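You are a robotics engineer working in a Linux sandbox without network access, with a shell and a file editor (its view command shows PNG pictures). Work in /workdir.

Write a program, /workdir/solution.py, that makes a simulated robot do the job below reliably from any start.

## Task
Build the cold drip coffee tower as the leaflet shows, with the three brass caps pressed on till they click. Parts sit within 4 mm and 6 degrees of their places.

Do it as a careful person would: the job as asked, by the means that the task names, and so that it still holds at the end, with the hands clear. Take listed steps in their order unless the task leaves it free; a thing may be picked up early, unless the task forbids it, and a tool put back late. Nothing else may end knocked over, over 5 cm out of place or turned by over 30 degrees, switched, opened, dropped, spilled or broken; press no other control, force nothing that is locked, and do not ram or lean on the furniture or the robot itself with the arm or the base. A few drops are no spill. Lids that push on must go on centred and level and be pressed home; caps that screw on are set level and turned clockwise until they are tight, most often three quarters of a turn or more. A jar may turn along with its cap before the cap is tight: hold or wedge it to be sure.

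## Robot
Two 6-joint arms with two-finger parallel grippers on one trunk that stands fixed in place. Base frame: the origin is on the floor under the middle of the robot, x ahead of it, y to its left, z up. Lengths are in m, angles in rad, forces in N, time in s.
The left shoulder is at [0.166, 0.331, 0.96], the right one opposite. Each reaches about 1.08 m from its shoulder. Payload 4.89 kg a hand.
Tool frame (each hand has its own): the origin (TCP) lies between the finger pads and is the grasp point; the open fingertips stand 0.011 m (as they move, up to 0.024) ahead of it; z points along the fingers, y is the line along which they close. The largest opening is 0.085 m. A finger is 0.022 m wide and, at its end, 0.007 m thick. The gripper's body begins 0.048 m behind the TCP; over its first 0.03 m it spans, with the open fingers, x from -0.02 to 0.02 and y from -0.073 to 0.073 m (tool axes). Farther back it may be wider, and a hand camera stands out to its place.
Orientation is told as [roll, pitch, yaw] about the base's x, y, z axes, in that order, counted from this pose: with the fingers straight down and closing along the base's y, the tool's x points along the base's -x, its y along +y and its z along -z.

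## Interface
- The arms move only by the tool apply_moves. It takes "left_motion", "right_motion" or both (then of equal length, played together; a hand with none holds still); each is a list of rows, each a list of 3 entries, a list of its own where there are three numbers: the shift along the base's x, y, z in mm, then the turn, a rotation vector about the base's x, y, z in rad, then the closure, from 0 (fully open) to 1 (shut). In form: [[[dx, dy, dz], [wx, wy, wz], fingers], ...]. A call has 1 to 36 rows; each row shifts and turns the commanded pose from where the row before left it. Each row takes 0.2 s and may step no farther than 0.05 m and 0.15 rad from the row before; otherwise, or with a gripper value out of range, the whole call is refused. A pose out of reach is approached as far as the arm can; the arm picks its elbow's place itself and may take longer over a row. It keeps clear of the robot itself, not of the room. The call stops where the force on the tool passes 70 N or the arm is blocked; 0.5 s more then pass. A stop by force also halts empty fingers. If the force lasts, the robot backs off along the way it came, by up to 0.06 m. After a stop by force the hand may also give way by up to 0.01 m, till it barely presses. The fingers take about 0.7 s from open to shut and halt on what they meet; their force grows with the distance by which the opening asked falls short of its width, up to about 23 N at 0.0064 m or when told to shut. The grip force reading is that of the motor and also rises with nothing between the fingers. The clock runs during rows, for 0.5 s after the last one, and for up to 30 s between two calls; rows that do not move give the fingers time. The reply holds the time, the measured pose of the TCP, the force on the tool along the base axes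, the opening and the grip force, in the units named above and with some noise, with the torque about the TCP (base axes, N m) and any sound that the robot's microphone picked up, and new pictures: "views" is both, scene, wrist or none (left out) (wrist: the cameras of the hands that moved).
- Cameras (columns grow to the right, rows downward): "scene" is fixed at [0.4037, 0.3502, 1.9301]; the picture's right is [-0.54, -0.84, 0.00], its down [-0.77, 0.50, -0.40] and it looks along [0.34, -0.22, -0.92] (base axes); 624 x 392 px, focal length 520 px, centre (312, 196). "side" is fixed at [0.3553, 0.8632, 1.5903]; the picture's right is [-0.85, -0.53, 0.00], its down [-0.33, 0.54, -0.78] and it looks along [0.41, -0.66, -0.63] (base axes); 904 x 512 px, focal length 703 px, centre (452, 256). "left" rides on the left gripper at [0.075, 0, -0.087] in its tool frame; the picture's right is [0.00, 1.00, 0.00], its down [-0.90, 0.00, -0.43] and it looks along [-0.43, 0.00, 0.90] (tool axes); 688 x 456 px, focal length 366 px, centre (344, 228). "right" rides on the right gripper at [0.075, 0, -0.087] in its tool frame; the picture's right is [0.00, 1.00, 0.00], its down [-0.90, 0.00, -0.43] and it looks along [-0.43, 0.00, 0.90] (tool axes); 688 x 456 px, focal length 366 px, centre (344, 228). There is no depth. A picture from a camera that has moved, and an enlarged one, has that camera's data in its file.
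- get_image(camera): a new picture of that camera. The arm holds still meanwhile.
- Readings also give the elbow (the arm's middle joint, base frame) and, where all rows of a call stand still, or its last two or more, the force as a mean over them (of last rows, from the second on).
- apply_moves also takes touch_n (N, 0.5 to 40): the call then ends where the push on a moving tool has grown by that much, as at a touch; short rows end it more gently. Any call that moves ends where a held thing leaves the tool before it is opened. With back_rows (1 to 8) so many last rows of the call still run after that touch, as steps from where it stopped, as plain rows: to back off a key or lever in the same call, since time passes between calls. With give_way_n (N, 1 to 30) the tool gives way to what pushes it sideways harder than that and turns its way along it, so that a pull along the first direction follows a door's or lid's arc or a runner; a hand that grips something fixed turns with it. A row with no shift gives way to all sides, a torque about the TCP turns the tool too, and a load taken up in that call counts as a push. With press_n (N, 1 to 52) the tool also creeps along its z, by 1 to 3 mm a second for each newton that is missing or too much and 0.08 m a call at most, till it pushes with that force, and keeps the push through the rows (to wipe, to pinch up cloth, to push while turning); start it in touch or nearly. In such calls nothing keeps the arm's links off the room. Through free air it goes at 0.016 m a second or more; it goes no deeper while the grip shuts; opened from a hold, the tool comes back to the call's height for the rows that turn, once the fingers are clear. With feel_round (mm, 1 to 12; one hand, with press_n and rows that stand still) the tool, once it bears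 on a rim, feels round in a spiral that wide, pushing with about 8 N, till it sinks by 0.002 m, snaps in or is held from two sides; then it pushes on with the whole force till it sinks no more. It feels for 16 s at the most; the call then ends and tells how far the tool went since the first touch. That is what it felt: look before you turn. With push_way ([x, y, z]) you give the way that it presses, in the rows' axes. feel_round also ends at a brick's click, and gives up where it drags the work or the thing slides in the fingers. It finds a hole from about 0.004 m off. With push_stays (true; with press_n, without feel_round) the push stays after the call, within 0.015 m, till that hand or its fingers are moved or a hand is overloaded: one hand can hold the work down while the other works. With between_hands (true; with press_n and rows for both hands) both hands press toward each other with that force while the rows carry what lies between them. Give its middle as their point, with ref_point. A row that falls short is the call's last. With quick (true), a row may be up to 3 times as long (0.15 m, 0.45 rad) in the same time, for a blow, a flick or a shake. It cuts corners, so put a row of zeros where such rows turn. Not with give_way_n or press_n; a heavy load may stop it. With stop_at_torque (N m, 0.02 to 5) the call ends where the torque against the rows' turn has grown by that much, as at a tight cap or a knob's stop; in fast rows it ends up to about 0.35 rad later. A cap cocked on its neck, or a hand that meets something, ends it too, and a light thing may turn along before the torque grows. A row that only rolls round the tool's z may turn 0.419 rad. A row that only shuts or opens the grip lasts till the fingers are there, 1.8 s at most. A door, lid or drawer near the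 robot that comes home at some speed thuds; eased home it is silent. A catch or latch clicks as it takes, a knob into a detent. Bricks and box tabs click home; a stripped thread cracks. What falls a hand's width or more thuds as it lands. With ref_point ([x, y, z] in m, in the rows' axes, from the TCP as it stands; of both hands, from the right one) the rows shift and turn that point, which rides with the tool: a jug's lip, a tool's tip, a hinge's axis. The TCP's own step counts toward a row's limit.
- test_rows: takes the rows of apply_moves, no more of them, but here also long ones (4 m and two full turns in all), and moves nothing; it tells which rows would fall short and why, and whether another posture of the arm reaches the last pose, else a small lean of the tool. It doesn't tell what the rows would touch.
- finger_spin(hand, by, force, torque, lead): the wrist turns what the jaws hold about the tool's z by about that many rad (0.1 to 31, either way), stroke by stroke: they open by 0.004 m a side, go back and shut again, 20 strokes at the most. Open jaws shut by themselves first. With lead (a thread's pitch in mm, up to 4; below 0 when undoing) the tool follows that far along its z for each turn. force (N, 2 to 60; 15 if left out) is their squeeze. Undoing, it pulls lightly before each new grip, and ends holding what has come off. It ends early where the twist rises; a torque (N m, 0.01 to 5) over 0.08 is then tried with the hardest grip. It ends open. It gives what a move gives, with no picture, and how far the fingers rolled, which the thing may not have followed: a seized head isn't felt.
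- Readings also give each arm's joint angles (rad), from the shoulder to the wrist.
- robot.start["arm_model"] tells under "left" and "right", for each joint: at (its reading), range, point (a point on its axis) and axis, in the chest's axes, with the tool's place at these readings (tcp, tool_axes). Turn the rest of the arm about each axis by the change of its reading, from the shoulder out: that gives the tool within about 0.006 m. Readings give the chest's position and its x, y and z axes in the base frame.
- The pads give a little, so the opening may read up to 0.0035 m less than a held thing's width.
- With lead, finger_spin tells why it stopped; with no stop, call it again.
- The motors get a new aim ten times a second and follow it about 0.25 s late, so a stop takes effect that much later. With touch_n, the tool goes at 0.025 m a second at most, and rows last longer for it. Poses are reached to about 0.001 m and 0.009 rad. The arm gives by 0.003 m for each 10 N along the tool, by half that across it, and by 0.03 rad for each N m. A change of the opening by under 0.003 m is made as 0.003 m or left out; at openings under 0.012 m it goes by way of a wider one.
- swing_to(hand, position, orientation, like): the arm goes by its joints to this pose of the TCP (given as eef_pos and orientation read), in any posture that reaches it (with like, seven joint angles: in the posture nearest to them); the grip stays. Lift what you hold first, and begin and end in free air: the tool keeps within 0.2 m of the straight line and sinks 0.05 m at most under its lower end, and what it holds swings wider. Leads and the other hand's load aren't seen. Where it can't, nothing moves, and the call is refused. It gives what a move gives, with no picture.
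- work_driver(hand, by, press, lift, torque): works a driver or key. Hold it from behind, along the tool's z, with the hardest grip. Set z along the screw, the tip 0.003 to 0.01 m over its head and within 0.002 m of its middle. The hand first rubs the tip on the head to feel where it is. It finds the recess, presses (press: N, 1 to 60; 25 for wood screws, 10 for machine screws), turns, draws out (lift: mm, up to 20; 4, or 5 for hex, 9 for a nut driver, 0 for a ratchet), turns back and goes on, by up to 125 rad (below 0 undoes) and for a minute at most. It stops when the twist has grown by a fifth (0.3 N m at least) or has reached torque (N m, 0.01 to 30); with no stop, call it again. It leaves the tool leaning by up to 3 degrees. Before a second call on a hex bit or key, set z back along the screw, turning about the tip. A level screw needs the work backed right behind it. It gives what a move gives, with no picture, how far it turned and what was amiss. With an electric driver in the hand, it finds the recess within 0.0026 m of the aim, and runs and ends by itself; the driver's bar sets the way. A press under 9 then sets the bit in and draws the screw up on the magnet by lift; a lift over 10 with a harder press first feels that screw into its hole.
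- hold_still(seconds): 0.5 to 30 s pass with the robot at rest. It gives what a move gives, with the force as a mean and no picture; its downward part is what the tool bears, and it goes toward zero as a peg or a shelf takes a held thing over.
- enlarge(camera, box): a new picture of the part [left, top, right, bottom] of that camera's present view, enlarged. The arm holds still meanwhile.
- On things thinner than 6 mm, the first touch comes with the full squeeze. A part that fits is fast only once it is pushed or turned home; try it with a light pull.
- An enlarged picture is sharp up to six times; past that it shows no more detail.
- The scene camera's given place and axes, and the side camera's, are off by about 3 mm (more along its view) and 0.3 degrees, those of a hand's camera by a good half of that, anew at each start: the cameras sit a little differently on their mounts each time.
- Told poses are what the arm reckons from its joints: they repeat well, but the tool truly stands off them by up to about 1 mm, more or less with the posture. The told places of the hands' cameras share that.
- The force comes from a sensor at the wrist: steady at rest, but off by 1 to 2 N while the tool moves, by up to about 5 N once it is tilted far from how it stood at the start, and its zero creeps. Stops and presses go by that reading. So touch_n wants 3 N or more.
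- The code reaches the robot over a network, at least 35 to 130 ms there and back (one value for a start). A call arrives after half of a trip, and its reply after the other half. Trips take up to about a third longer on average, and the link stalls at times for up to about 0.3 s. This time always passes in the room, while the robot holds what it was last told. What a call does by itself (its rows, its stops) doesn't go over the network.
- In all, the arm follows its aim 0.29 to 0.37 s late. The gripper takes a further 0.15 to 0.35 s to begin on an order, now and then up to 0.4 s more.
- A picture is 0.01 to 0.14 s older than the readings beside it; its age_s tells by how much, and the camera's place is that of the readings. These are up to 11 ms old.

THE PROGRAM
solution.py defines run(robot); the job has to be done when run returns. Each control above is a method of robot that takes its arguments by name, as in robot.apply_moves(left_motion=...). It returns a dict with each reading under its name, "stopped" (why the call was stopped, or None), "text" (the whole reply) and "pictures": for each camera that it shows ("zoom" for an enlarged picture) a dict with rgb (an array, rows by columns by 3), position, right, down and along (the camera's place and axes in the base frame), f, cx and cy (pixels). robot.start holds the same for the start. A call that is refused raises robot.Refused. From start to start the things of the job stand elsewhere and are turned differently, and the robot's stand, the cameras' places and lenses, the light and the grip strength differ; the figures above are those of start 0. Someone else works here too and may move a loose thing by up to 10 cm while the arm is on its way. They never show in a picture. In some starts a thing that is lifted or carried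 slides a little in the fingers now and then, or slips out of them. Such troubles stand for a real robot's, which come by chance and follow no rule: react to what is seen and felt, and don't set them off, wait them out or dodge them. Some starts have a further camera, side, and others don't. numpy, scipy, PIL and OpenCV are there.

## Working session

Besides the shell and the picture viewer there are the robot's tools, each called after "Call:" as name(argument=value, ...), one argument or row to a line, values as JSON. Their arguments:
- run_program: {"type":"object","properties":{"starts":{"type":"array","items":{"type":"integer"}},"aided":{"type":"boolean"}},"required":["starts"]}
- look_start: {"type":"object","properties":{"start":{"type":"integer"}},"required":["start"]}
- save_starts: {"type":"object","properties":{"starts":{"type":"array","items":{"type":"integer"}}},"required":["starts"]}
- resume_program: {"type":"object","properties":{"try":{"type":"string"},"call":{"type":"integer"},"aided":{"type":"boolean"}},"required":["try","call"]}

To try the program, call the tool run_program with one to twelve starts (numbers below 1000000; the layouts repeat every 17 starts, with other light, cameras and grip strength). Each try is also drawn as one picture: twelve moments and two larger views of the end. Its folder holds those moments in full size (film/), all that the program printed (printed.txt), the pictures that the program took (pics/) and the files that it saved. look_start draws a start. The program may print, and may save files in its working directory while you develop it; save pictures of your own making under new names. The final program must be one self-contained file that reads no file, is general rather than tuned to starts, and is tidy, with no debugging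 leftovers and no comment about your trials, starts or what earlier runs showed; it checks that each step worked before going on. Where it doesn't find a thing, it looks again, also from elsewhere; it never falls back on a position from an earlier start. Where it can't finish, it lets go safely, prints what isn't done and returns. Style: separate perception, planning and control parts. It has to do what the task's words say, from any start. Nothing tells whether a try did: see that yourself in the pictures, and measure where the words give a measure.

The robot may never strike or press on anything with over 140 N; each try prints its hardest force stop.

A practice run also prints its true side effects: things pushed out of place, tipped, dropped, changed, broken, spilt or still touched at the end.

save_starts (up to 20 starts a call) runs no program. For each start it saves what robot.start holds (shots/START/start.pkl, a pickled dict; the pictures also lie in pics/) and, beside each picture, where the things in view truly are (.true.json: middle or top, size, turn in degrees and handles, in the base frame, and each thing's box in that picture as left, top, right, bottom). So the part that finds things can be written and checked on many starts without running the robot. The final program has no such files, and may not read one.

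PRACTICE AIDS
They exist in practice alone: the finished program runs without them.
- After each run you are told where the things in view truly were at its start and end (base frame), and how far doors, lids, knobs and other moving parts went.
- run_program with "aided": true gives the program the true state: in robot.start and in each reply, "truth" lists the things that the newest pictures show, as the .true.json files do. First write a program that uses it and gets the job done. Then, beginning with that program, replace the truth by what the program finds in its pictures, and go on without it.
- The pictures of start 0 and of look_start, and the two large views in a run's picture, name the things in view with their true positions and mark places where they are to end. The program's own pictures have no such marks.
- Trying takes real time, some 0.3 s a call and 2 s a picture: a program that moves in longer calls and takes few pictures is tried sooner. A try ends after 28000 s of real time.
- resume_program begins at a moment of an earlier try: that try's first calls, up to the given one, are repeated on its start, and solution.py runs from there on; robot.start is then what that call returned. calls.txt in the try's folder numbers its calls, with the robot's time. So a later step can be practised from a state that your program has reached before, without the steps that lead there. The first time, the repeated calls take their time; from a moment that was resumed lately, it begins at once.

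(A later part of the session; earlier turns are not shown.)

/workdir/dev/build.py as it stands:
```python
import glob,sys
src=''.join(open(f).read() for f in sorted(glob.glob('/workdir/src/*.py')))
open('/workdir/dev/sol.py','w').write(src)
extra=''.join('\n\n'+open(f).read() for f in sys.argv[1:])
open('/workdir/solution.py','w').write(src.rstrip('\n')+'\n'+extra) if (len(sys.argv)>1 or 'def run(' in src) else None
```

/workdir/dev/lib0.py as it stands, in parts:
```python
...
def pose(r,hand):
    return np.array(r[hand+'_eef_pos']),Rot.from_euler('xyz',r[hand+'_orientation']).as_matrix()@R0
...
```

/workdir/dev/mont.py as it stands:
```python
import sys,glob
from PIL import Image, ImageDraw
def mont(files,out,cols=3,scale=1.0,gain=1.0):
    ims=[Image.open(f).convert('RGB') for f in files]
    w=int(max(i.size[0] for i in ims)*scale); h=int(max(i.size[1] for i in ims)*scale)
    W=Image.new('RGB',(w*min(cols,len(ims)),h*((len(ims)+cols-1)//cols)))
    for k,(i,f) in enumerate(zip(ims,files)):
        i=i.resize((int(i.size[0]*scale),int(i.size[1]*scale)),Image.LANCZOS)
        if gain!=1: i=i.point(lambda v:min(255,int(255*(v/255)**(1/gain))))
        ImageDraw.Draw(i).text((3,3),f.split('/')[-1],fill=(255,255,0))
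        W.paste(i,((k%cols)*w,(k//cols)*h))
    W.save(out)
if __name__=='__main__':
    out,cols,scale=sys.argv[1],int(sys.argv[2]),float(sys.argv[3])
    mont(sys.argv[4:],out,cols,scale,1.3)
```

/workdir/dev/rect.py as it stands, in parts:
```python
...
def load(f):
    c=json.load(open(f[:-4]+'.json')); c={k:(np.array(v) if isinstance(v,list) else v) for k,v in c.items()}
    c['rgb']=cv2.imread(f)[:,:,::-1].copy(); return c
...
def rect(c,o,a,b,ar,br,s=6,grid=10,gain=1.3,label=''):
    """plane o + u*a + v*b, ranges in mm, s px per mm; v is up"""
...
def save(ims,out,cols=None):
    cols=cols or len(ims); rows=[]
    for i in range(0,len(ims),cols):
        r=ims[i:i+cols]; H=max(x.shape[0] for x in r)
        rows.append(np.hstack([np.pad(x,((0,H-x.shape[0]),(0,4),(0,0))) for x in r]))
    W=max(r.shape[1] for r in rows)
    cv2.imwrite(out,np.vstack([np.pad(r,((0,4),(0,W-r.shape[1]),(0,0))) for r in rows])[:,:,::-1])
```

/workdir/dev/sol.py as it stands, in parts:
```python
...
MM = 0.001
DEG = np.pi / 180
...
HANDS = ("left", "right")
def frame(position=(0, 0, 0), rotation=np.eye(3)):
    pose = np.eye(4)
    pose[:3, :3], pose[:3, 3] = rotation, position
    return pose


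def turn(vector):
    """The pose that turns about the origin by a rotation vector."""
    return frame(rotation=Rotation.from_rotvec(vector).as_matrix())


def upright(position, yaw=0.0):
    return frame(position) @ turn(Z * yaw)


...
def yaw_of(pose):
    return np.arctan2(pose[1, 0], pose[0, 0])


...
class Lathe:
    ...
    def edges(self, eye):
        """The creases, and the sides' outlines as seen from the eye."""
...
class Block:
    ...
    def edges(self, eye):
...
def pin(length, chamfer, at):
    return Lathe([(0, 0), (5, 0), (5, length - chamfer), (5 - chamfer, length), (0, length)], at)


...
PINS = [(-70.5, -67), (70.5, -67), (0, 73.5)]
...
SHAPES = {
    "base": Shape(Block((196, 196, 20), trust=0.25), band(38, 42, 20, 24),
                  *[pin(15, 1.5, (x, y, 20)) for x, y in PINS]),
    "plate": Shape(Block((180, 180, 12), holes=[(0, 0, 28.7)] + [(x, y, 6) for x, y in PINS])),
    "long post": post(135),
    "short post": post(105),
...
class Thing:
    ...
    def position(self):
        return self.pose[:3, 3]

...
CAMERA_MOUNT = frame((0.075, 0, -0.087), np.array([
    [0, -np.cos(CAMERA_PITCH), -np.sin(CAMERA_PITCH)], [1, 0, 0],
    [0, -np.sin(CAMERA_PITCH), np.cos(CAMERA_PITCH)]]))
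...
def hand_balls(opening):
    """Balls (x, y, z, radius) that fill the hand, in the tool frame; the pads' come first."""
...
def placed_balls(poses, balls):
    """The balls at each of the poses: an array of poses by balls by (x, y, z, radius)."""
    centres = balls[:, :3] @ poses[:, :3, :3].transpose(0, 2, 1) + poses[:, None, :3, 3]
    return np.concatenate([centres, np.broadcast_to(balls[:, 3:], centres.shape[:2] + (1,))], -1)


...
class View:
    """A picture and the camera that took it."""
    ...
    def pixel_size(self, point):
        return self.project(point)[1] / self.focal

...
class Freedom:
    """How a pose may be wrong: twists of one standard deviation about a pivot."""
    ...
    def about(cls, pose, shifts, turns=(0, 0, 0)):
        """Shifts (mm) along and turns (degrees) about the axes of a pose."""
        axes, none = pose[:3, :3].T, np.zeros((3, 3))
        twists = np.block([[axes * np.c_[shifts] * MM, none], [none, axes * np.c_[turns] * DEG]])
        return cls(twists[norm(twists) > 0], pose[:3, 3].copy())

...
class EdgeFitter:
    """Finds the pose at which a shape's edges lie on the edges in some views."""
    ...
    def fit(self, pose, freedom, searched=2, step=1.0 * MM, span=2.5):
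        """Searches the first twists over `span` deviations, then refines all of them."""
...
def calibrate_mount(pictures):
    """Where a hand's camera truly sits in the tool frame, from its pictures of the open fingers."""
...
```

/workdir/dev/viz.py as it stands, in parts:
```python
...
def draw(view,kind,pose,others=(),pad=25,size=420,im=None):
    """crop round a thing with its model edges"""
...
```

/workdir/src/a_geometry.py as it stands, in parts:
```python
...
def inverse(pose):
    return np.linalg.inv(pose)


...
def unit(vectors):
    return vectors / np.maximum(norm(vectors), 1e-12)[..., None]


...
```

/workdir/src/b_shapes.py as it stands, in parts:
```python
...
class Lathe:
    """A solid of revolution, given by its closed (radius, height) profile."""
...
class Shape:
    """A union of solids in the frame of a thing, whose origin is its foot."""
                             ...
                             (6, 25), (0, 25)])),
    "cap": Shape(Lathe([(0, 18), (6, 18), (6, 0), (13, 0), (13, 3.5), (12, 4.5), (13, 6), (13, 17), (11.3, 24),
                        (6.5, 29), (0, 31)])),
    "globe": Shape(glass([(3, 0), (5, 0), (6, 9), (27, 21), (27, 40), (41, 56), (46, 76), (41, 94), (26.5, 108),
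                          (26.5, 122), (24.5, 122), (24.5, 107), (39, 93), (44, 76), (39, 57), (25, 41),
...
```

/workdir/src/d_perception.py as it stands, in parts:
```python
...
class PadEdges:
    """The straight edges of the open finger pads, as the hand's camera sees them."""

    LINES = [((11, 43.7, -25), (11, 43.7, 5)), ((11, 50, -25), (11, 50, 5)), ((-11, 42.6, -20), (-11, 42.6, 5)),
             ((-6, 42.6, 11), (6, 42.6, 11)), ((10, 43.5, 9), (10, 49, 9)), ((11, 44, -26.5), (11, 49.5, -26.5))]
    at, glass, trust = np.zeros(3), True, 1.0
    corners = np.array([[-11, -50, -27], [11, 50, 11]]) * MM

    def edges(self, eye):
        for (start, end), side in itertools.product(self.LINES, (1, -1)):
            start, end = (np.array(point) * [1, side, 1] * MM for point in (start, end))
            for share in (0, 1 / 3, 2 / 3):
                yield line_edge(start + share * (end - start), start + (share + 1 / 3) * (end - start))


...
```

View /workdir/start0/pics/000_side.png

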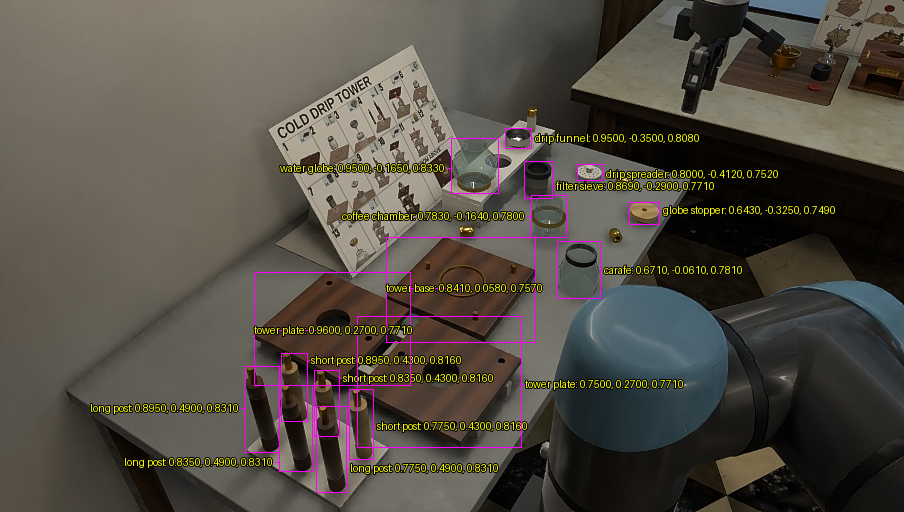

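```bash
cd /workdir && cat dev/e4.py; ls shots/0 shots/0/pics runs/007_start0 runs/007_start0/pics runs/004_start0/pics runs/005_start0/pics; python -c "
import json
d=json.load(open('shots/0/pics/'+[f for f in __import__('os').listdir('shots/0/pics') if 'scene.true' in f][0]))
print(json.dumps(d)[:3500])"
```

```text
import time,pickle
def run(robot):
    D=Dev(robot); log=[]; t0=time.time()
    def keep(r):
        for k,p in r['pictures'].items():
            log.append(dict(cam=k,pic=p,read={a:b for a,b in r.items() if a not in('pictures','text','arm_model')}))
    def both(pl,Rl,pr,Rr,views='wrist'):
        plan={}
        for h,p,R in(('left',pl,Rl),('right',pr,Rr)):
            p0,Ra=pose(D.r,h); plan[h]=(np.array(p)-p0,Rot.from_matrix(R@Ra.T).as_rotvec())
        n=int(max(max(np.linalg.norm(d)/0.045,np.linalg.norm(w)/0.13) for d,w in plan.values()))+1
        D.r=robot.apply_moves(views=views,**{h+'_motion':[[list(d/n*1000),list(w/n),0]]*n+[[[0,0,0],[0,0,0],0]] for h,(d,w) in plan.items()})
        keep(D.r)
    keep(D.r)
    both([0.45,0.60,1.1],ori(0,0),[0.45,-0.60,1.1],ori(0,0),'both')
    for b in([0,0,344,216],[280,0,624,216],[0,176,344,392],[280,176,624,392]):
        keep(robot.enlarge(camera='scene',box=b))
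    both([0.70,0.48,1.06],ori(0,0),[0.70,-0.42,1.06],ori(0,0))
    both([0.72,0.22,1.05],ori(0,0),[0.72,-0.18,1.05],ori(0,0))
    both([0.86,0.36,1.02],ori(0,0.05),[0.87,-0.40,1.02],ori(0,0.05))
    both([0.60,0.36,1.02],ori(0,0.5),[0.55,-0.30,0.92],ori(0,0.7))
    pickle.dump(log,open('log.pkl','wb')); print('real',time.time()-t0, time.time())
runs/004_start0/pics:
000_left.json
000_left.png
000_right.json
000_right.png
000_scene.json
000_scene.png
000_side.json
000_side.png
002_zoom.json
002_zoom.png
003_zoom.json
003_zoom.png
004_zoom.json
004_zoom.png
005_zoom.json
005_zoom.png
007_zoom.json
007_zoom.png
008_zoom.json
008_zoom.png
009_zoom.json
009_zoom.png
012_zoom.json
012_zoom.png
013_zoom.json
013_zoom.png
014_zoom.json
014_zoom.png
018_zoom.json
018_zoom.png
020_zoom.json
020_zoom.png
021_zoom.json
021_zoom.png
022_zoom.json
022_zoom.png
024_zoom.json
024_zoom.png
025_zoom.json
025_zoom.png
026_zoom.json
026_zoom.png
029_zoom.json
029_zoom.png
030_zoom.json
030_zoom.png
031_zoom.json
031_zoom.png

runs/005_start0/pics:
000_left.json
000_left.png
000_right.json
000_right.png
000_scene.json
000_scene.png
000_side.json
000_side.png
001_right.json
001_right.png
002_zoom.json
002_zoom.png
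003_zoom.json
003_zoom.png
004_right.json
004_right.png
005_zoom.json
005_zoom.png
006_zoom.json
006_zoom.png
007_zoom.json
007_zoom.png
008_zoom.json
008_zoom.png
010_right.json
010_right.png
011_zoom.json
011_zoom.png
012_zoom.json
012_zoom.png
013_zoom.json
013_zoom.png
014_zoom.json
014_zoom.png
015_left.json
015_left.png
016_zoom.json
016_zoom.png
017_zoom.json
017_zoom.png
019_zoom.json
019_zoom.png
020_left.json
020_left.png
021_zoom.json
021_zoom.png
022_zoom.json
022_zoom.png
023_zoom.json
023_zoom.png
027_right.json
027_right.png
031_zoom.json
031_zoom.png
032_zoom.json
032_zoom.png
033_left.json
033_left.png
037_zoom.json
037_zoom.png
038_zoom.json
038_zoom.png
039_left.json
039_left.png
042_zoom.json
042_zoom.png
043_left.json
043_left.png
047_zoom.json
047_zoom.png
048_left.json
048_left.png
051_zoom.json
051_zoom.png
053_left.json
053_left.png

runs/007_start0:
calls.txt
film
film.png
log.pkl
pics
printed.txt
solution.py

runs/007_start0/pics:
000_left.json
000_left.png
000_right.json
000_right.png
000_scene.json
000_scene.png
000_side.json
000_side.png
001_left.json
001_left.png
001_right.json
001_right.png
001_scene.json
001_scene.png
002_zoom.json
002_zoom.png
003_zoom.json
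003_zoom.png
004_zoom.json
004_zoom.png
005_zoom.json
005_zoom.png
006_left.json
006_left.png
006_right.json
006_right.png
007_left.json
007_left.png
007_right.json
007_right.png
008_left.json
008_left.png
008_right.json
008_right.png
010_left.json
010_left.png
010_right.json
010_right.png

shots/0:
pics
start.pkl

shots/0/pics:
000_left.json
000_left.png
000_left.true.json
000_right.json
000_right.png
000_right.true.json
000_scene.json
000_scene.png
000_scene.true.json
000_side.json
000_side.png
000_side.true.json
{"time_s": 0.0, "things": [{"name": "tower base", "centre": [0.841, 0.058, 0.757], "size": [0.196, 0.196, 0.035], "yaw": -89.0, "tilt": 0, "foot_top_z": [0.74, 0.775], "box": [262, 145, 371, 246]}, {"name": "long post", "centre": [0.775, 0.49, 0.831], "size": [0.023, 0.023, 0.162], "yaw": -90.0, "tilt": 0, "foot_top_z": [0.75, 0.912], "box": [150, 292, 177, 316]}, {"name": "short post", "centre": [0.775, 0.43, 0.816], "size": [0.023, 0.023, 0.132], "yaw": -90.0, "tilt": 0, "foot_top_z": [0.75, 0.882], "box": [180, 280, 201, 302]}, {"name": "long post", "centre": [0.835, 0.49, 0.831], "size": [0.023, 0.023, 0.162], "yaw": -90.0, "tilt": 0, "foot_top_z": [0.75, 0.912], "box": [137, 268, 166, 294]}, {"name": "short post", "centre": [0.835, 0.43, 0.816], "size": [0.023, 0.023, 0.132], "yaw": -90.0, "tilt": 0, "foot_top_z": [0.75, 0.882], "box": [167, 257, 189, 280]}, {"name": "long post", "centre": [0.895, 0.49, 0.831], "size": [0.023, 0.023, 0.162], "yaw": -90.0, "tilt": 0, "foot_top_z": [0.75, 0.912], "box": [124, 244, 154, 272]}, {"name": "short post", "centre": [0.895, 0.43, 0.816], "size": [0.023, 0.023, 0.132], "yaw": -90.0, "tilt": 0, "foot_top_z": [0.75, 0.882], "box": [155, 234, 177, 257]}, {"name": "tower plate", "centre": [0.75, 0.27, 0.771], "size": [0.18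, 0.18, 0.012], "yaw": -90.0, "tilt": 0, "foot_top_z": [0.765, 0.777], "box": [207, 215, 315, 321]}, {"name": "tower plate", "centre": [0.96, 0.27, 0.771], "size": [0.18, 0.18, 0.012], "yaw": 90.0, "tilt": 0, "foot_top_z": [0.765, 0.777], "box": [167, 150, 268, 245]}, {"name": "carafe", "centre": [0.671, -0.061, 0.781], "size": [0.072, 0.072, 0.082], "yaw": 166.0, "tilt": 0, "foot_top_z": [0.74, 0.822], "box": [380, 202, 412, 238]}, {"name": "drip funnel", "centre": [0.95, -0.35, 0.808], "size": [0.056, 0.056, 0.04], "yaw": -90.0, "tilt": 0, "foot_top_z": [0.788, 0.828], "box": [413, 63, 436, 84]}, {"name": "coffee chamber", "centre": [0.783, -0.164, 0.78], "size": [0.068, 0.068, 0.08], "yaw": -28.0, "tilt": 0, "foot_top_z": [0.74, 0.82], "box": [390, 145, 418, 176]}, {"name": "filter sieve", "centre": [0.869, -0.29, 0.771], "size": [0.056, 0.056, 0.062], "yaw": -26.0, "tilt": 0, "foot_top_z": [0.74, 0.802], "box": [411, 101, 435, 130]}, {"name": "drip spreader", "centre": [0.8, -0.412, 0.752], "size": [0.054, 0.054, 0.025], "yaw": 67.0, "tilt": 0, "foot_top_z": [0.74, 0.765], "box": [462, 110, 483, 128]}, {"name": "water globe", "centre": [0.95, -0.165, 0.833], "size": [0.092, 0.092, 0.122], "yaw": -90.0, "tilt": 0, "foot_top_z": [0.772, 0.894], "box": [349, 80, 386, 121]}, {"name": "globe stopper", "centre": [0.643, -0.325, 0.749], "size": [0.058, 0.058, 0.019], "yaw": -101.0, "tilt": 0, "foot_top_z": [0.74, 0.759], "box": [474, 167, 495, 190]}]}
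```

```bash
cd /workdir && python dev/mont.py /tmp/m.png 2 1.0 runs/007_start0/pics/006_left.png runs/007_start0/pics/006_right.png runs/007_start0/pics/007_left.png runs/007_start0/pics/007_right.png runs/007_start0/pics/010_left.png runs/007_start0/pics/010_right.png
```

```text
(no output)
```

View /tmp/m.png

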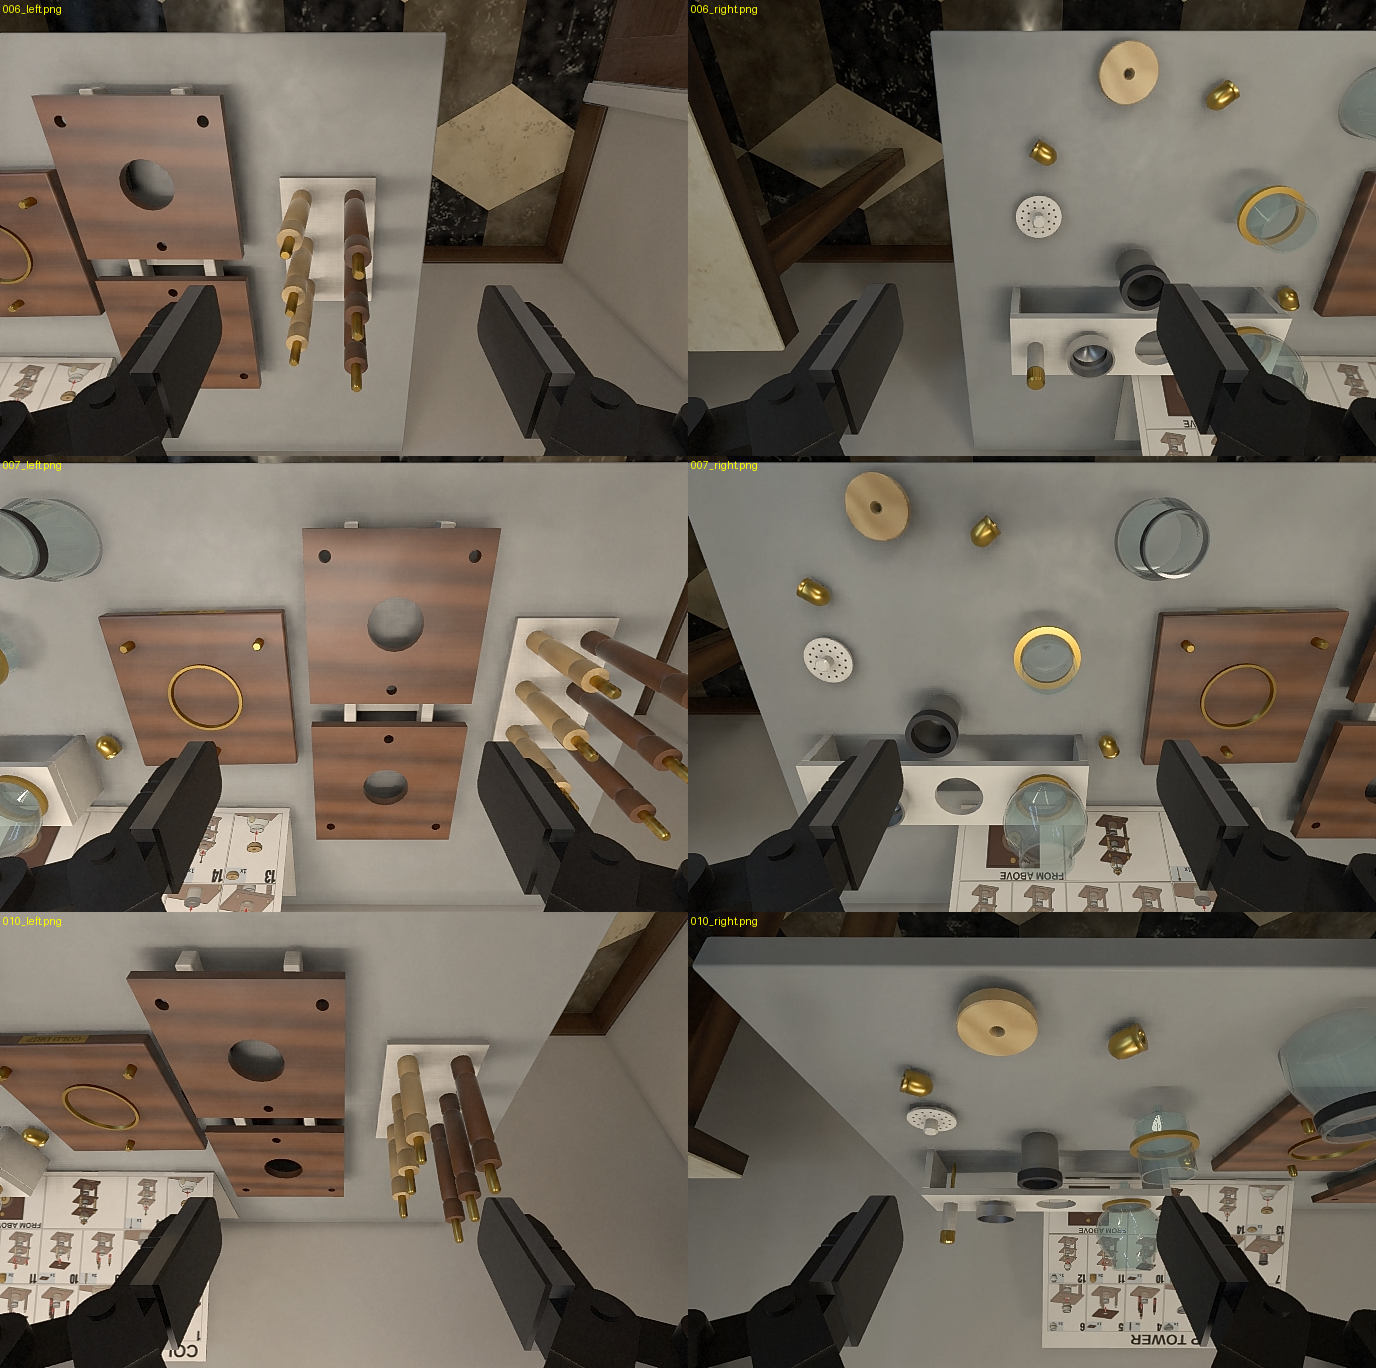

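```bash
cd /workdir && cat > dev/data.py <<'EOF'
import pickle,json,glob
from sol import *
NAMES={'tower base':'base','tower plate':'plate','long post':'long post','short post':'short post','carafe':'carafe','drip funnel':'funnel','coffee chamber':'chamber','filter sieve':'sieve','drip spreader':'spreader','water globe':'globe','globe stopper':'stopper'}
def truth(s):
    out={}
    for f in glob.glob(f'/workdir/shots/{s%17}/pics/*.true.json')+glob.glob(f'/workdir/shots/{s%17+17}/pics/*.true.json'):
        for t in json.load(open(f))['things']:
            if t['name'] in NAMES:
                c=t['centre']; out[(t['name'],tuple(c))]=Thing(NAMES[t['name']],upright((c[0],c[1],t['foot_top_z'][0]),(t['yaw']+0)*DEG))
    return list(out.values())
def told_camera(p): return frame(p['position'],np.c_[p['right'],p['down'],p['along']])
def tool_of(read,hand,pic):
    R=Rotation.from_matrix(told_camera(pic)[:3,:3]@CAMERA_MOUNT[:3,:3].T).as_matrix()
    return frame(read[hand+'_eef_pos'],R)
def survey(s,calib=True,run='007'):
    log=pickle.load(open(f'/workdir/runs/{run}_start{s}/log.pkl','rb'))
    views={'left':[],'right':[],'scene':[],'zoom':[],'side':[]}
    mount={h:calibrate_mount([e['pic'] for e in log if e['cam']==h][:3])[0] if calib else CAMERA_MOUNT for h in HANDS}
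    for e in log:
        h=e['cam']
        if h in HANDS:
            T=tool_of(e['read'],h,e['pic'])
            v=View(e['pic'],T@mount[h],placed_balls(T[None],hand_balls(0.0852))[0][:-10]); v.tool=T
        else: v=View(e['pic'],told_camera(e['pic']))
        views[h].append(v)
    return views,mount
EOF
python dev/build.py; cat > /tmp/t1.py <<'EOF'
import sys; sys.path.insert(0,'/workdir/dev')
from data import *; from viz import *
import time
np.set_printoptions(precision=1,suppress=True,linewidth=150)
V,m=survey(0); T=truth(0)
ims=[]
for t in T:
    if t.kind in('base','plate'): t.pose=t.pose@turn(Z*0)
    h='left' if t.position[1]>0.1 else 'right'
    vs=V[h][2:]
    others=[o for o in T if o is not t]
    t0=time.time()
    f=EdgeFitter(t.kind,vs,others).fit(t.pose,Freedom.about(t.pose,(2,2,1.5),(0,0,1 if t.kind in('base','plate') else 0)))
    print(t.kind,(f.pose[:3,3]-t.position)/MM,round((yaw_of(f.pose)-yaw_of(t.pose))/DEG,2),round(f.support,2),round(f.seen),round(time.time()-t0,2))
    best=max(vs,key=lambda v:sum(len(e[1]) for e in EdgeFitter(t.kind,[v],others).edges(f.pose))/v.pixel_size(t.middle))
    ims.append(draw(best,t.kind,f.pose,others,size=330))
save(ims,'/tmp/m.png',4)
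EOF
python /tmp/t1.py
```

```text
base [ 1.7  0.4 -0.8] 0.33 0.79 551 0.29
long post [ 1.1 -0.5  0.5] 0.0 0.85 635 0.31
short post [ 1.2 -0.5  0.3] 0.0 0.87 709 0.2
long post [ 1.2 -0.4  0.2] 0.0 0.83 684 0.22
short post [ 1.2 -0.5  0.3] 0.0 0.8 680 0.22
long post [ 1.4 -0.4 -0. ] 0.0 0.87 615 0.21
short post [ 1.3 -0.6  0.3] 0.0 0.86 550 0.19
plate [ 1.1 -0.4 -0.2] -0.1 0.93 744 0.17
plate [ 1.  -0.6 -0.1] -0.09 0.94 782 0.18
carafe [ 1.   0.3 -0.7] 0.0 0.64 483 0.17
funnel [ 0.8 -0.8  0.1] 0.0 0.67 725 0.27
chamber [ 0.3 -0.1  0. ] 0.0 0.74 838 0.28
sieve [ 0.8 -0.1  0.1] 0.0 0.89 708 0.21
spreader [1.1 0.2 0.4] 0.0 0.83 524 0.18
globe [ 1.  -0.3  0.2] 0.0 0.55 992 0.36
stopper [0.6 0.3 0.5] 0.0 0.83 435 0.16
```

View /tmp/m.png

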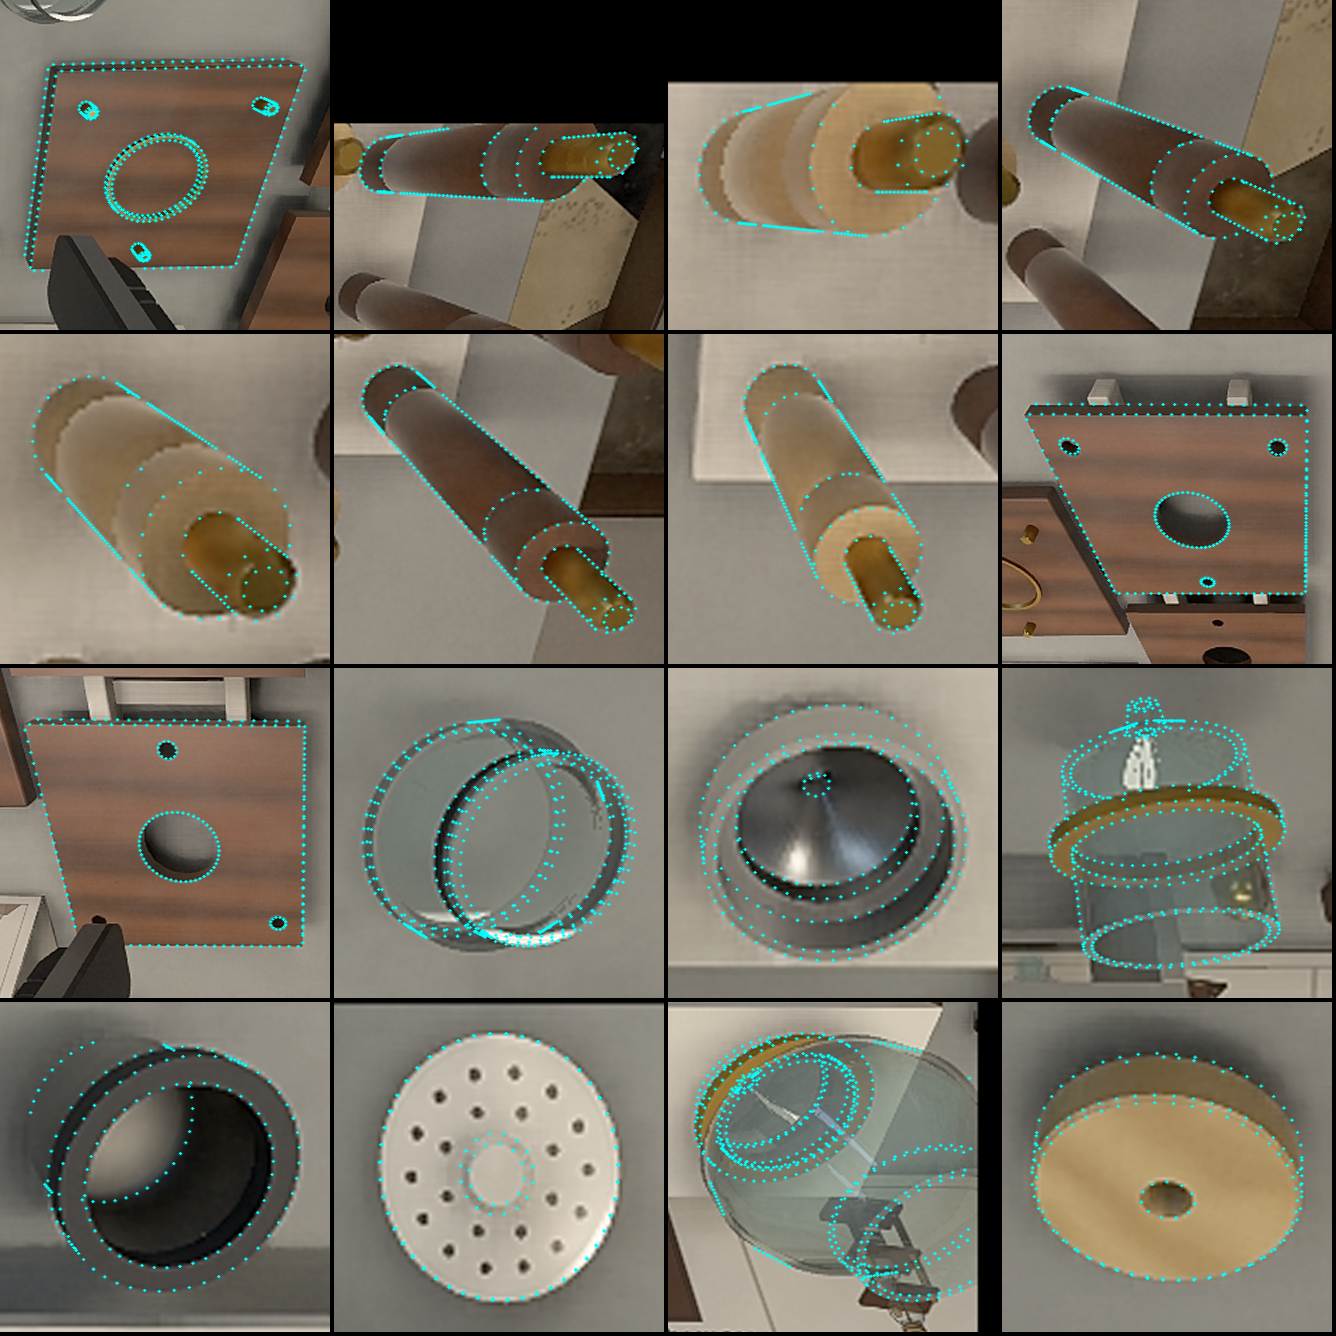

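```bash
cd /workdir && cat > /tmp/t2.py <<'EOF'
import sys; sys.path.insert(0,'/workdir/dev')
from data import *; from viz import *
np.set_printoptions(precision=2,suppress=True,linewidth=170)
res={0:[],1:[]}
for s in range(9):
    T=truth(s); line=''
    for cal in(0,1):
        V,m=survey(s,cal)
        for h in HANDS:
            E=[]
            for t in T:
                if (h=='left')!=(t.kind in('plate','long post','short post')) or t.kind in('globe','carafe','base'): continue
                f=EdgeFitter(t.kind,V[h][2:],[o for o in T if o is not t]).fit(t.pose,Freedom.about(t.pose,(2,2,2),(0,0,1 if t.kind in('base','plate') else 0)))
                if f.support>0.6: E.append((f.pose[:3,3]-t.position)/MM)
            e=np.median(E,0); res[cal].append(e); line+=f' {e}'
    print(s,line)
for c in(0,1): print(c,np.mean(res[c],0),np.std(res[c],0))
EOF
python /tmp/t2.py
```

```text
0  [0.45 1.67 1.91] [ 0.44 -0.56  0.79] [ 1.19 -0.5   0.25] [ 0.75 -0.06  0.1 ]
1  [ 0.37 -0.39  0.79] [ 1.1  -1.48  0.42] [ 0.62  0.41 -0.51] [ 0.69 -0.85  0.19]
2  [0.62 2.02 0.48] [-1.18 -2.71  3.95] [0.54 0.78 0.5 ] [ 0.64 -0.92  1.76]
3  [ 2.65  0.56 -0.08] [0.55 0.98 0.52] [2.23 0.85 0.88] [ 0.57  0.06 -0.07]
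4  [-1.6   1.96  0.32] [ 0.26  1.19 -0.37] [ 0.46  0.53 -0.64] [0.78 0.72 0.08]
5  [-0.61 -0.68  1.63] [-2.06  2.78  0.37] [ 1.48 -0.26  0.96] [ 0.05  0.5  -0.98]
6  [-0.08 -0.26 -0.27] [0.47 0.17 0.12] [ 0.29  0.33 -0.6 ] [-1.07 -0.25 -0.43]
7  [ 0.7  -0.75  0.61] [-1.67 -0.67 -0.01] [ 0.33 -0.23 -0.81] [-0.89  0.52 -0.78]
8  [ 1.29 -2.76  1.19] [0.62 1.02 2.23] [ 0.02 -0.63 -0.22] [ 1.68 -0.93  1.64]
0 [0.13 0.12 0.81] [1.14 1.51 1.03]
1 [0.58 0.   0.07] [0.78 0.59 0.79]
```

```bash
cd /workdir && python - <<'EOF'
import re
s=open('src/d_perception.py').read()
old=s[s.index("    LINES = ["):s.index("    at, glass, trust = np.zeros(3), True, 1.0")]
new='''    LINES = [((11.5, 43.7, -25), (11.5, 43.7, 5)), ((11.5, 50.4, -25), (11.5, 50.4, 5)),
             ((-10.5, 42.6, -20), (-10.5, 42.6, 5)), ((-5.5, 42.6, 11), (6.5, 42.6, 11)),
             ((10.5, 43.5, 9), (10.5, 49, 9)), ((11.5, 44, -26.5), (11.5, 49.5, -26.5))]
'''
open('src/d_perception.py','w').write(s.replace(old,new))
EOF
python dev/build.py; cat > /tmp/t3.py <<'EOF'
import sys; sys.path.insert(0,'/workdir/dev')
from data import *; from viz import *
np.set_printoptions(precision=2,suppress=True,linewidth=170)
SHAPES['hole']=Shape(Lathe([(6,11.9),(6.01,11.9),(6.01,12),(6,12)],glass=True))
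SHAPES['pin']=Shape(pin(15,1.5,(0,0,0)))
R=[];B=[]
for s in range(9):
    T=truth(s); V,m=survey(s)
    for t in T:
        if t.kind in('plate','base'):
            vs=V['left'][2:]+(V['right'][2:] if t.kind=='base' and 0 else [])
            o=[o for o in T if o is not t]
            f=EdgeFitter(t.kind,vs,o).fit(t.pose,Freedom.about(t.pose,(2,2,2),(0,0,1)))
            row=[]
            for x,y in PINS:
                p=f.pose@frame((x*MM,y*MM,0.02 if t.kind=='base' else 0))
                g=EdgeFitter('pin' if t.kind=='base' else 'hole',vs,o).fit(p,Freedom.about(p,(1,1,0)))
                row+=list((inverse(f.pose)@g.pose)[:2,3]/MM)
            (B if t.kind=='base' else R).append(row)
print(np.median(R,0),np.std(R,0)); print(np.median(B,0),np.std(B,0))
EOF
python /tmp/t3.py; python dev/mont.py /tmp/m.png 5 0.45 runs/004_start0/pics/*zoom.png runs/005_start0/pics/*zoom.png
```

```text
[-70.07 -66.18  69.94 -66.15  -0.01  72.81] [0.37 0.38 0.39 0.28 0.26 0.34]
[-69.91 -66.38  70.37 -66.1    0.15  72.99] [0.25 0.32 0.3  0.45 0.4  0.33]
```

View /tmp/m.png

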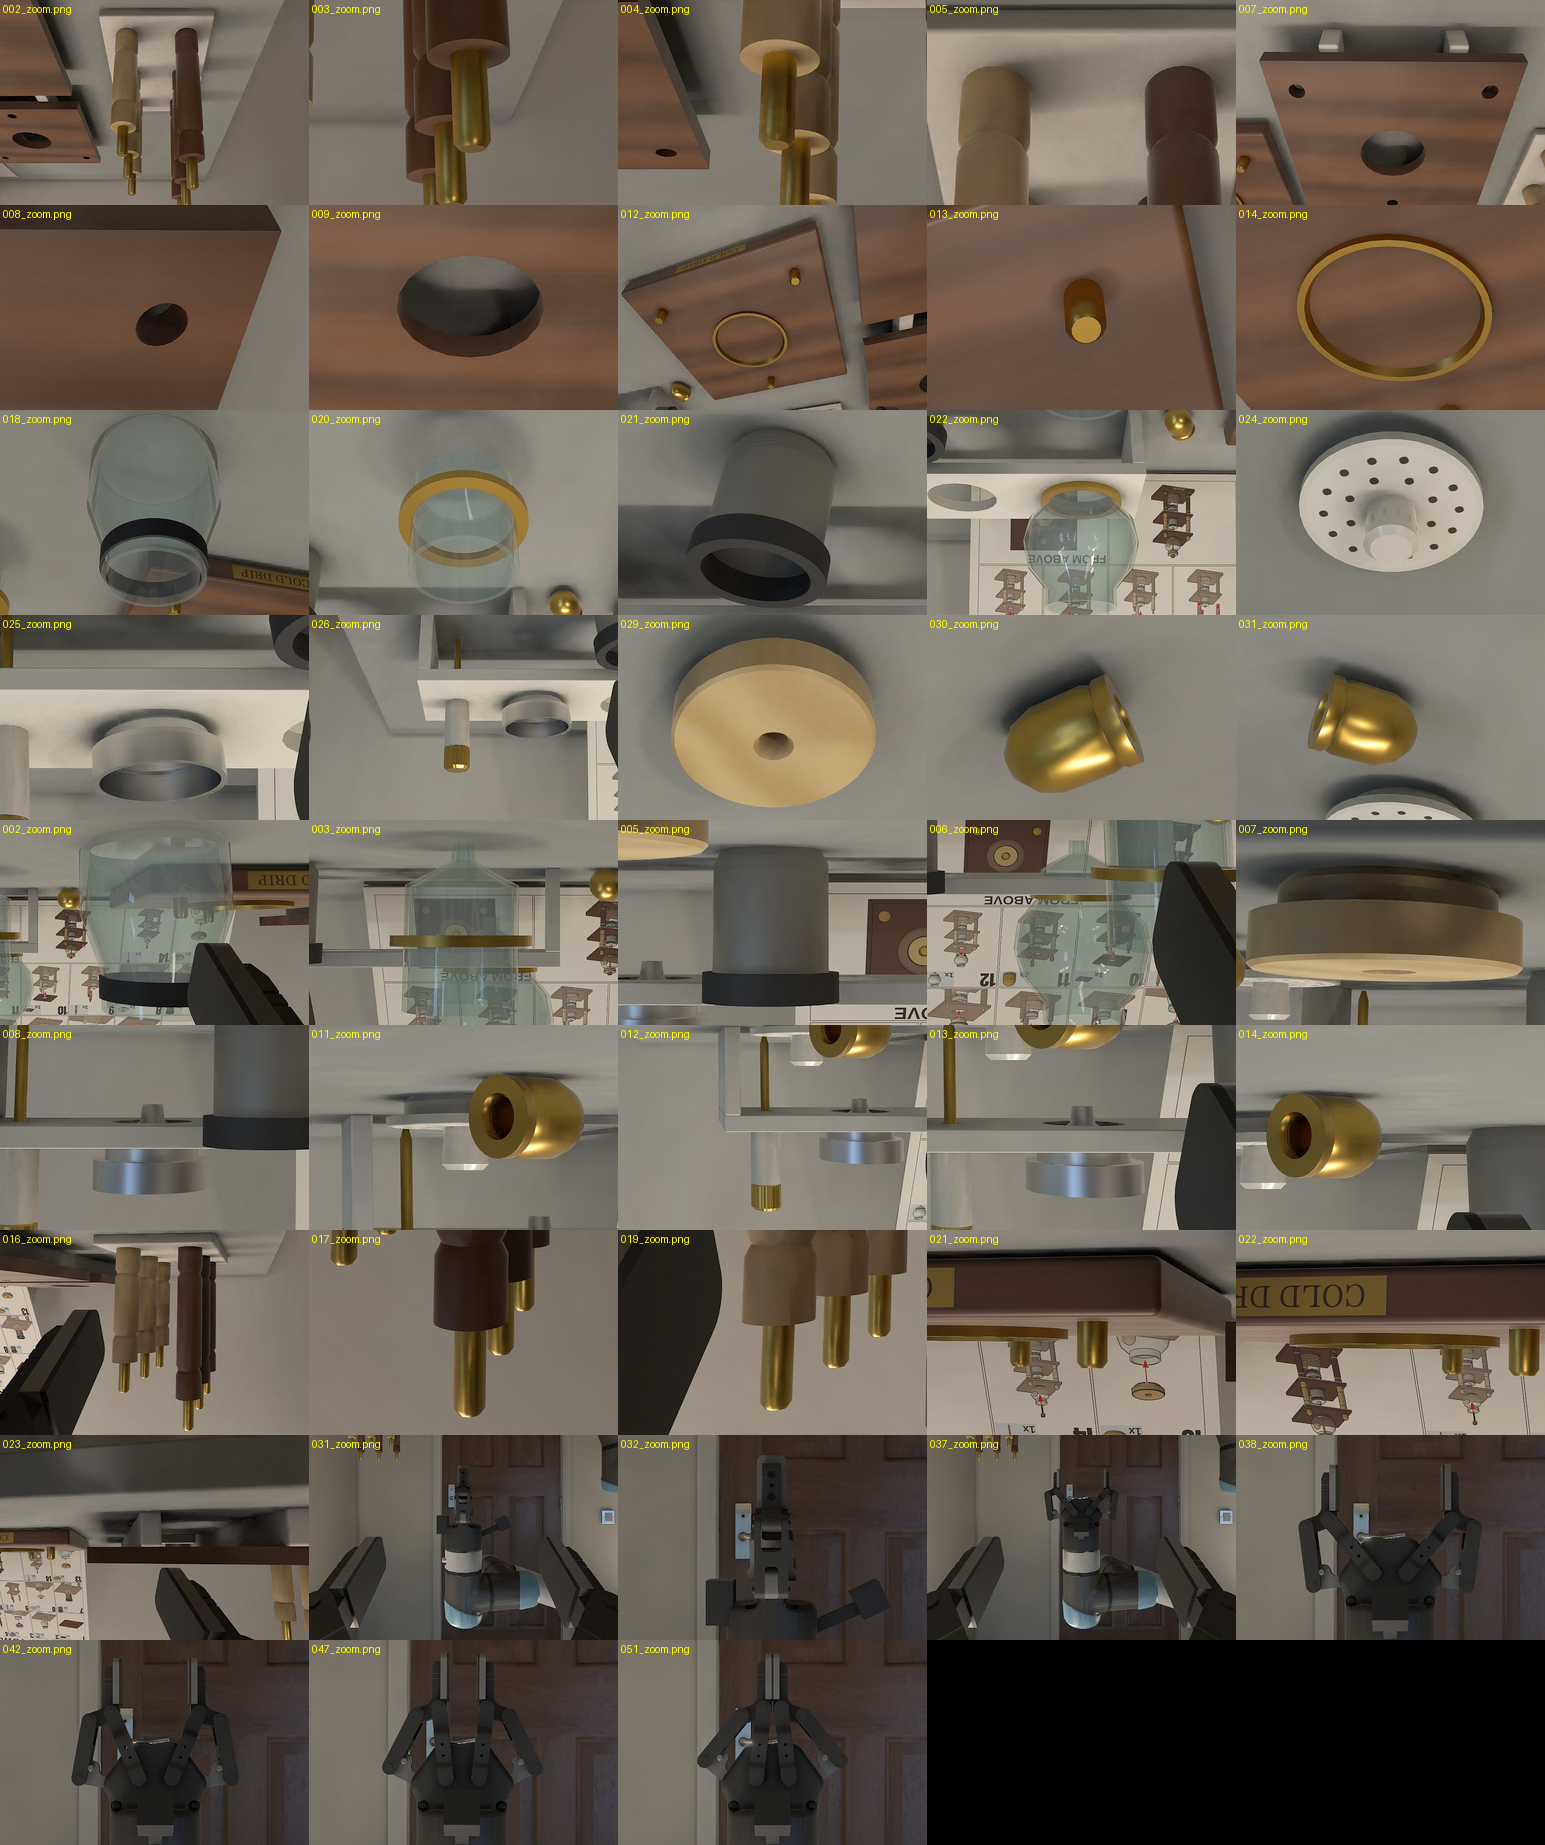

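```bash
cd /workdir && sed -i 's/^PINS = .*/PINS = [(-70, -66), (70, -66), (0, 73)]/' src/b_shapes.py && python dev/build.py && cat >> dev/data.py <<'EOF'
from rect import load,save,rect,side
def closeup(f,hand='right',s=0):
    p=load(f); st=pickle.load(open(f'/workdir/shots/{s}/start.pkl','rb')); q=st['pictures'][hand]
    m=calibrate_mount([q])[0]; T=tool_of(st,hand,q)
    fix=inverse(told_camera(q))@T@m
    v=View(p,told_camera(p)@fix); v.pic=dict(p,position=v.eye,right=v.camera[:3,0],down=v.camera[:3,1],along=v.camera[:3,2]); return v
def lying(xy,yaw,r=0.013,h=0.014,z=0.74):
    return upright((xy[0],xy[1],z+r),yaw)@turn(Y*np.pi/2)@frame((0,0,-h))
def on_plane(v,px,z):
    d=v.camera[:3,:3]@np.r_[(np.array(px)-v.centre)/v.focal,1]; return v.eye+d*(z-v.eye[2])/d[2]
EOF
cat > /tmp/t4.py <<'EOF'
import sys; sys.path.insert(0,'/workdir/dev')
from data import *; from viz import *
np.set_printoptions(precision=4,suppress=True,linewidth=170)
P4='/workdir/runs/004_start0/pics/%03d_zoom.png';P5='/workdir/runs/005_start0/pics/%03d_zoom.png'
ims=[]
for a,px,b in((30,(330,265),None),(31,(255,215),14)):
    v=closeup(P4%a); c=on_plane(v,px,0.753); vs=[v]+([closeup(P5%b),closeup(P5%11)] if b else [])
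    best=None
    for yaw in np.arange(0,360,20)*DEG:
        p=lying(c,yaw); fr=Freedom.about(upright(c),(2,2,0.5),(0,0,6))
        f=EdgeFitter('cap',vs).fit(p,fr)
        if best is None or f.support>best.support: best=f
    print(best.support,best.pose[:3,3],best.pose[:3,2])
    for v in vs: ims.append(draw(v,'cap',best.pose,size=400))
    if not b:
        ax=best.pose[:3,2]; d=unit(np.cross(ax,c-v.eye))
        big=rect(v.pic,best.pose[:3,3],d,ax,(-20,20),(-5,35),s=10,grid=5)
ims.append(big)
T=truth(0)
rk=upright((0.95,-0.28,0.74))@turn(Z*0)
save(ims,'/tmp/m.png',3)
EOF
python /tmp/t4.py
```

```text
0.45059183703728983 [ 0.6533 -0.2195  0.7529] [ 0.6253 -0.7804  0.    ]
0.4146746821050915 [ 0.736  -0.4028  0.7521] [-0.9359 -0.3522  0.    ]
```

View /tmp/m.png

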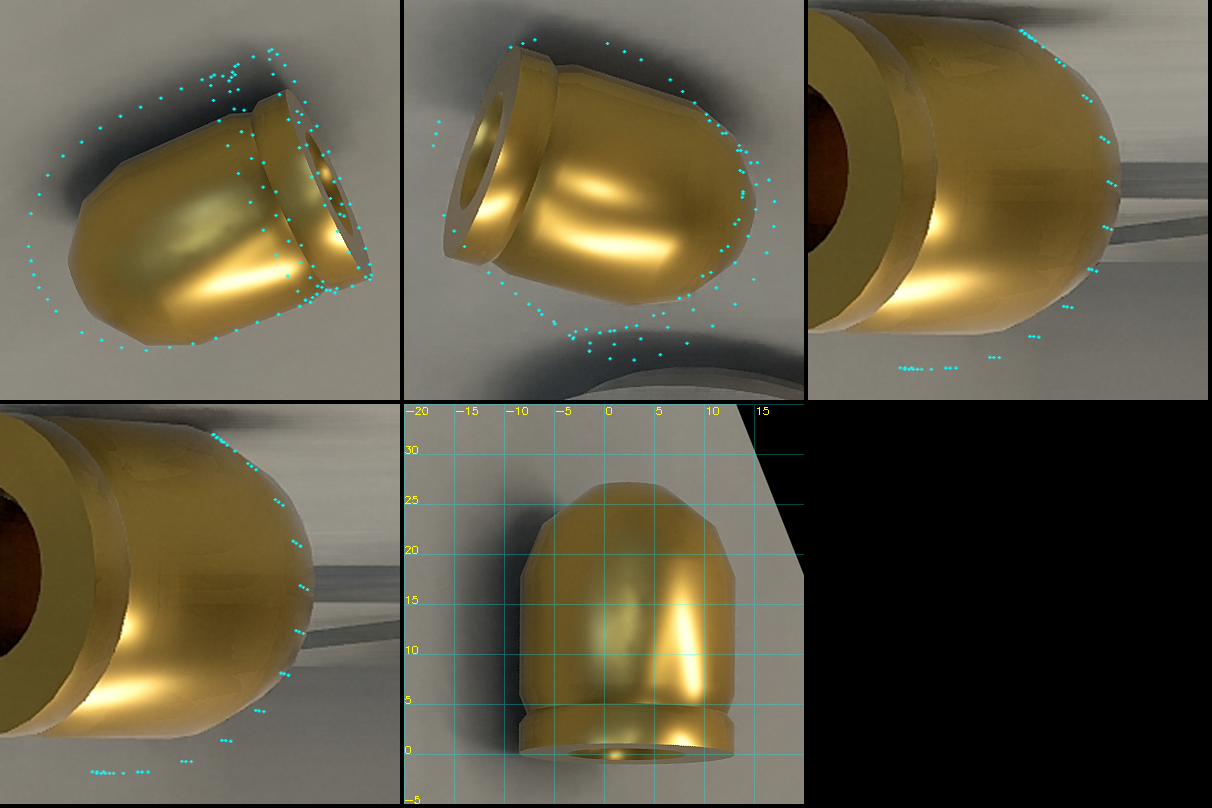

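```bash
cd /workdir && python - <<'EOF'
s=open('src/b_shapes.py').read()
old=s[s.index('    "cap": Shape'):s.index('    "globe": Shape')]
new='''    "cap": Shape(Lathe([(0, 17), (5.8, 17), (5.8, 0), (11, 0), (11, 3.2), (10, 4.6), (11, 6.2), (11, 18),
                        (8.8, 23.5), (3.5, 27.5), (0, 28)])),
'''
open('src/b_shapes.py','w').write(s.replace(old,new))
EOF
python dev/build.py; sed -i 's/r=0.013/r=0.011/' dev/data.py; sed -i 's/0.753/0.751/; s/(30,(330,265),None),(31,(255,215),14)/(30,(350,265),None),(31,(275,215),14)/' /tmp/t4.py; python /tmp/t4.py
```

```text
0.7876961880624719 [ 0.6586 -0.216   0.7508] [ 0.6339 -0.7734  0.    ]
0.879540482154054 [ 0.7177 -0.417   0.7517] [0.5344 0.8452 0.    ]
```

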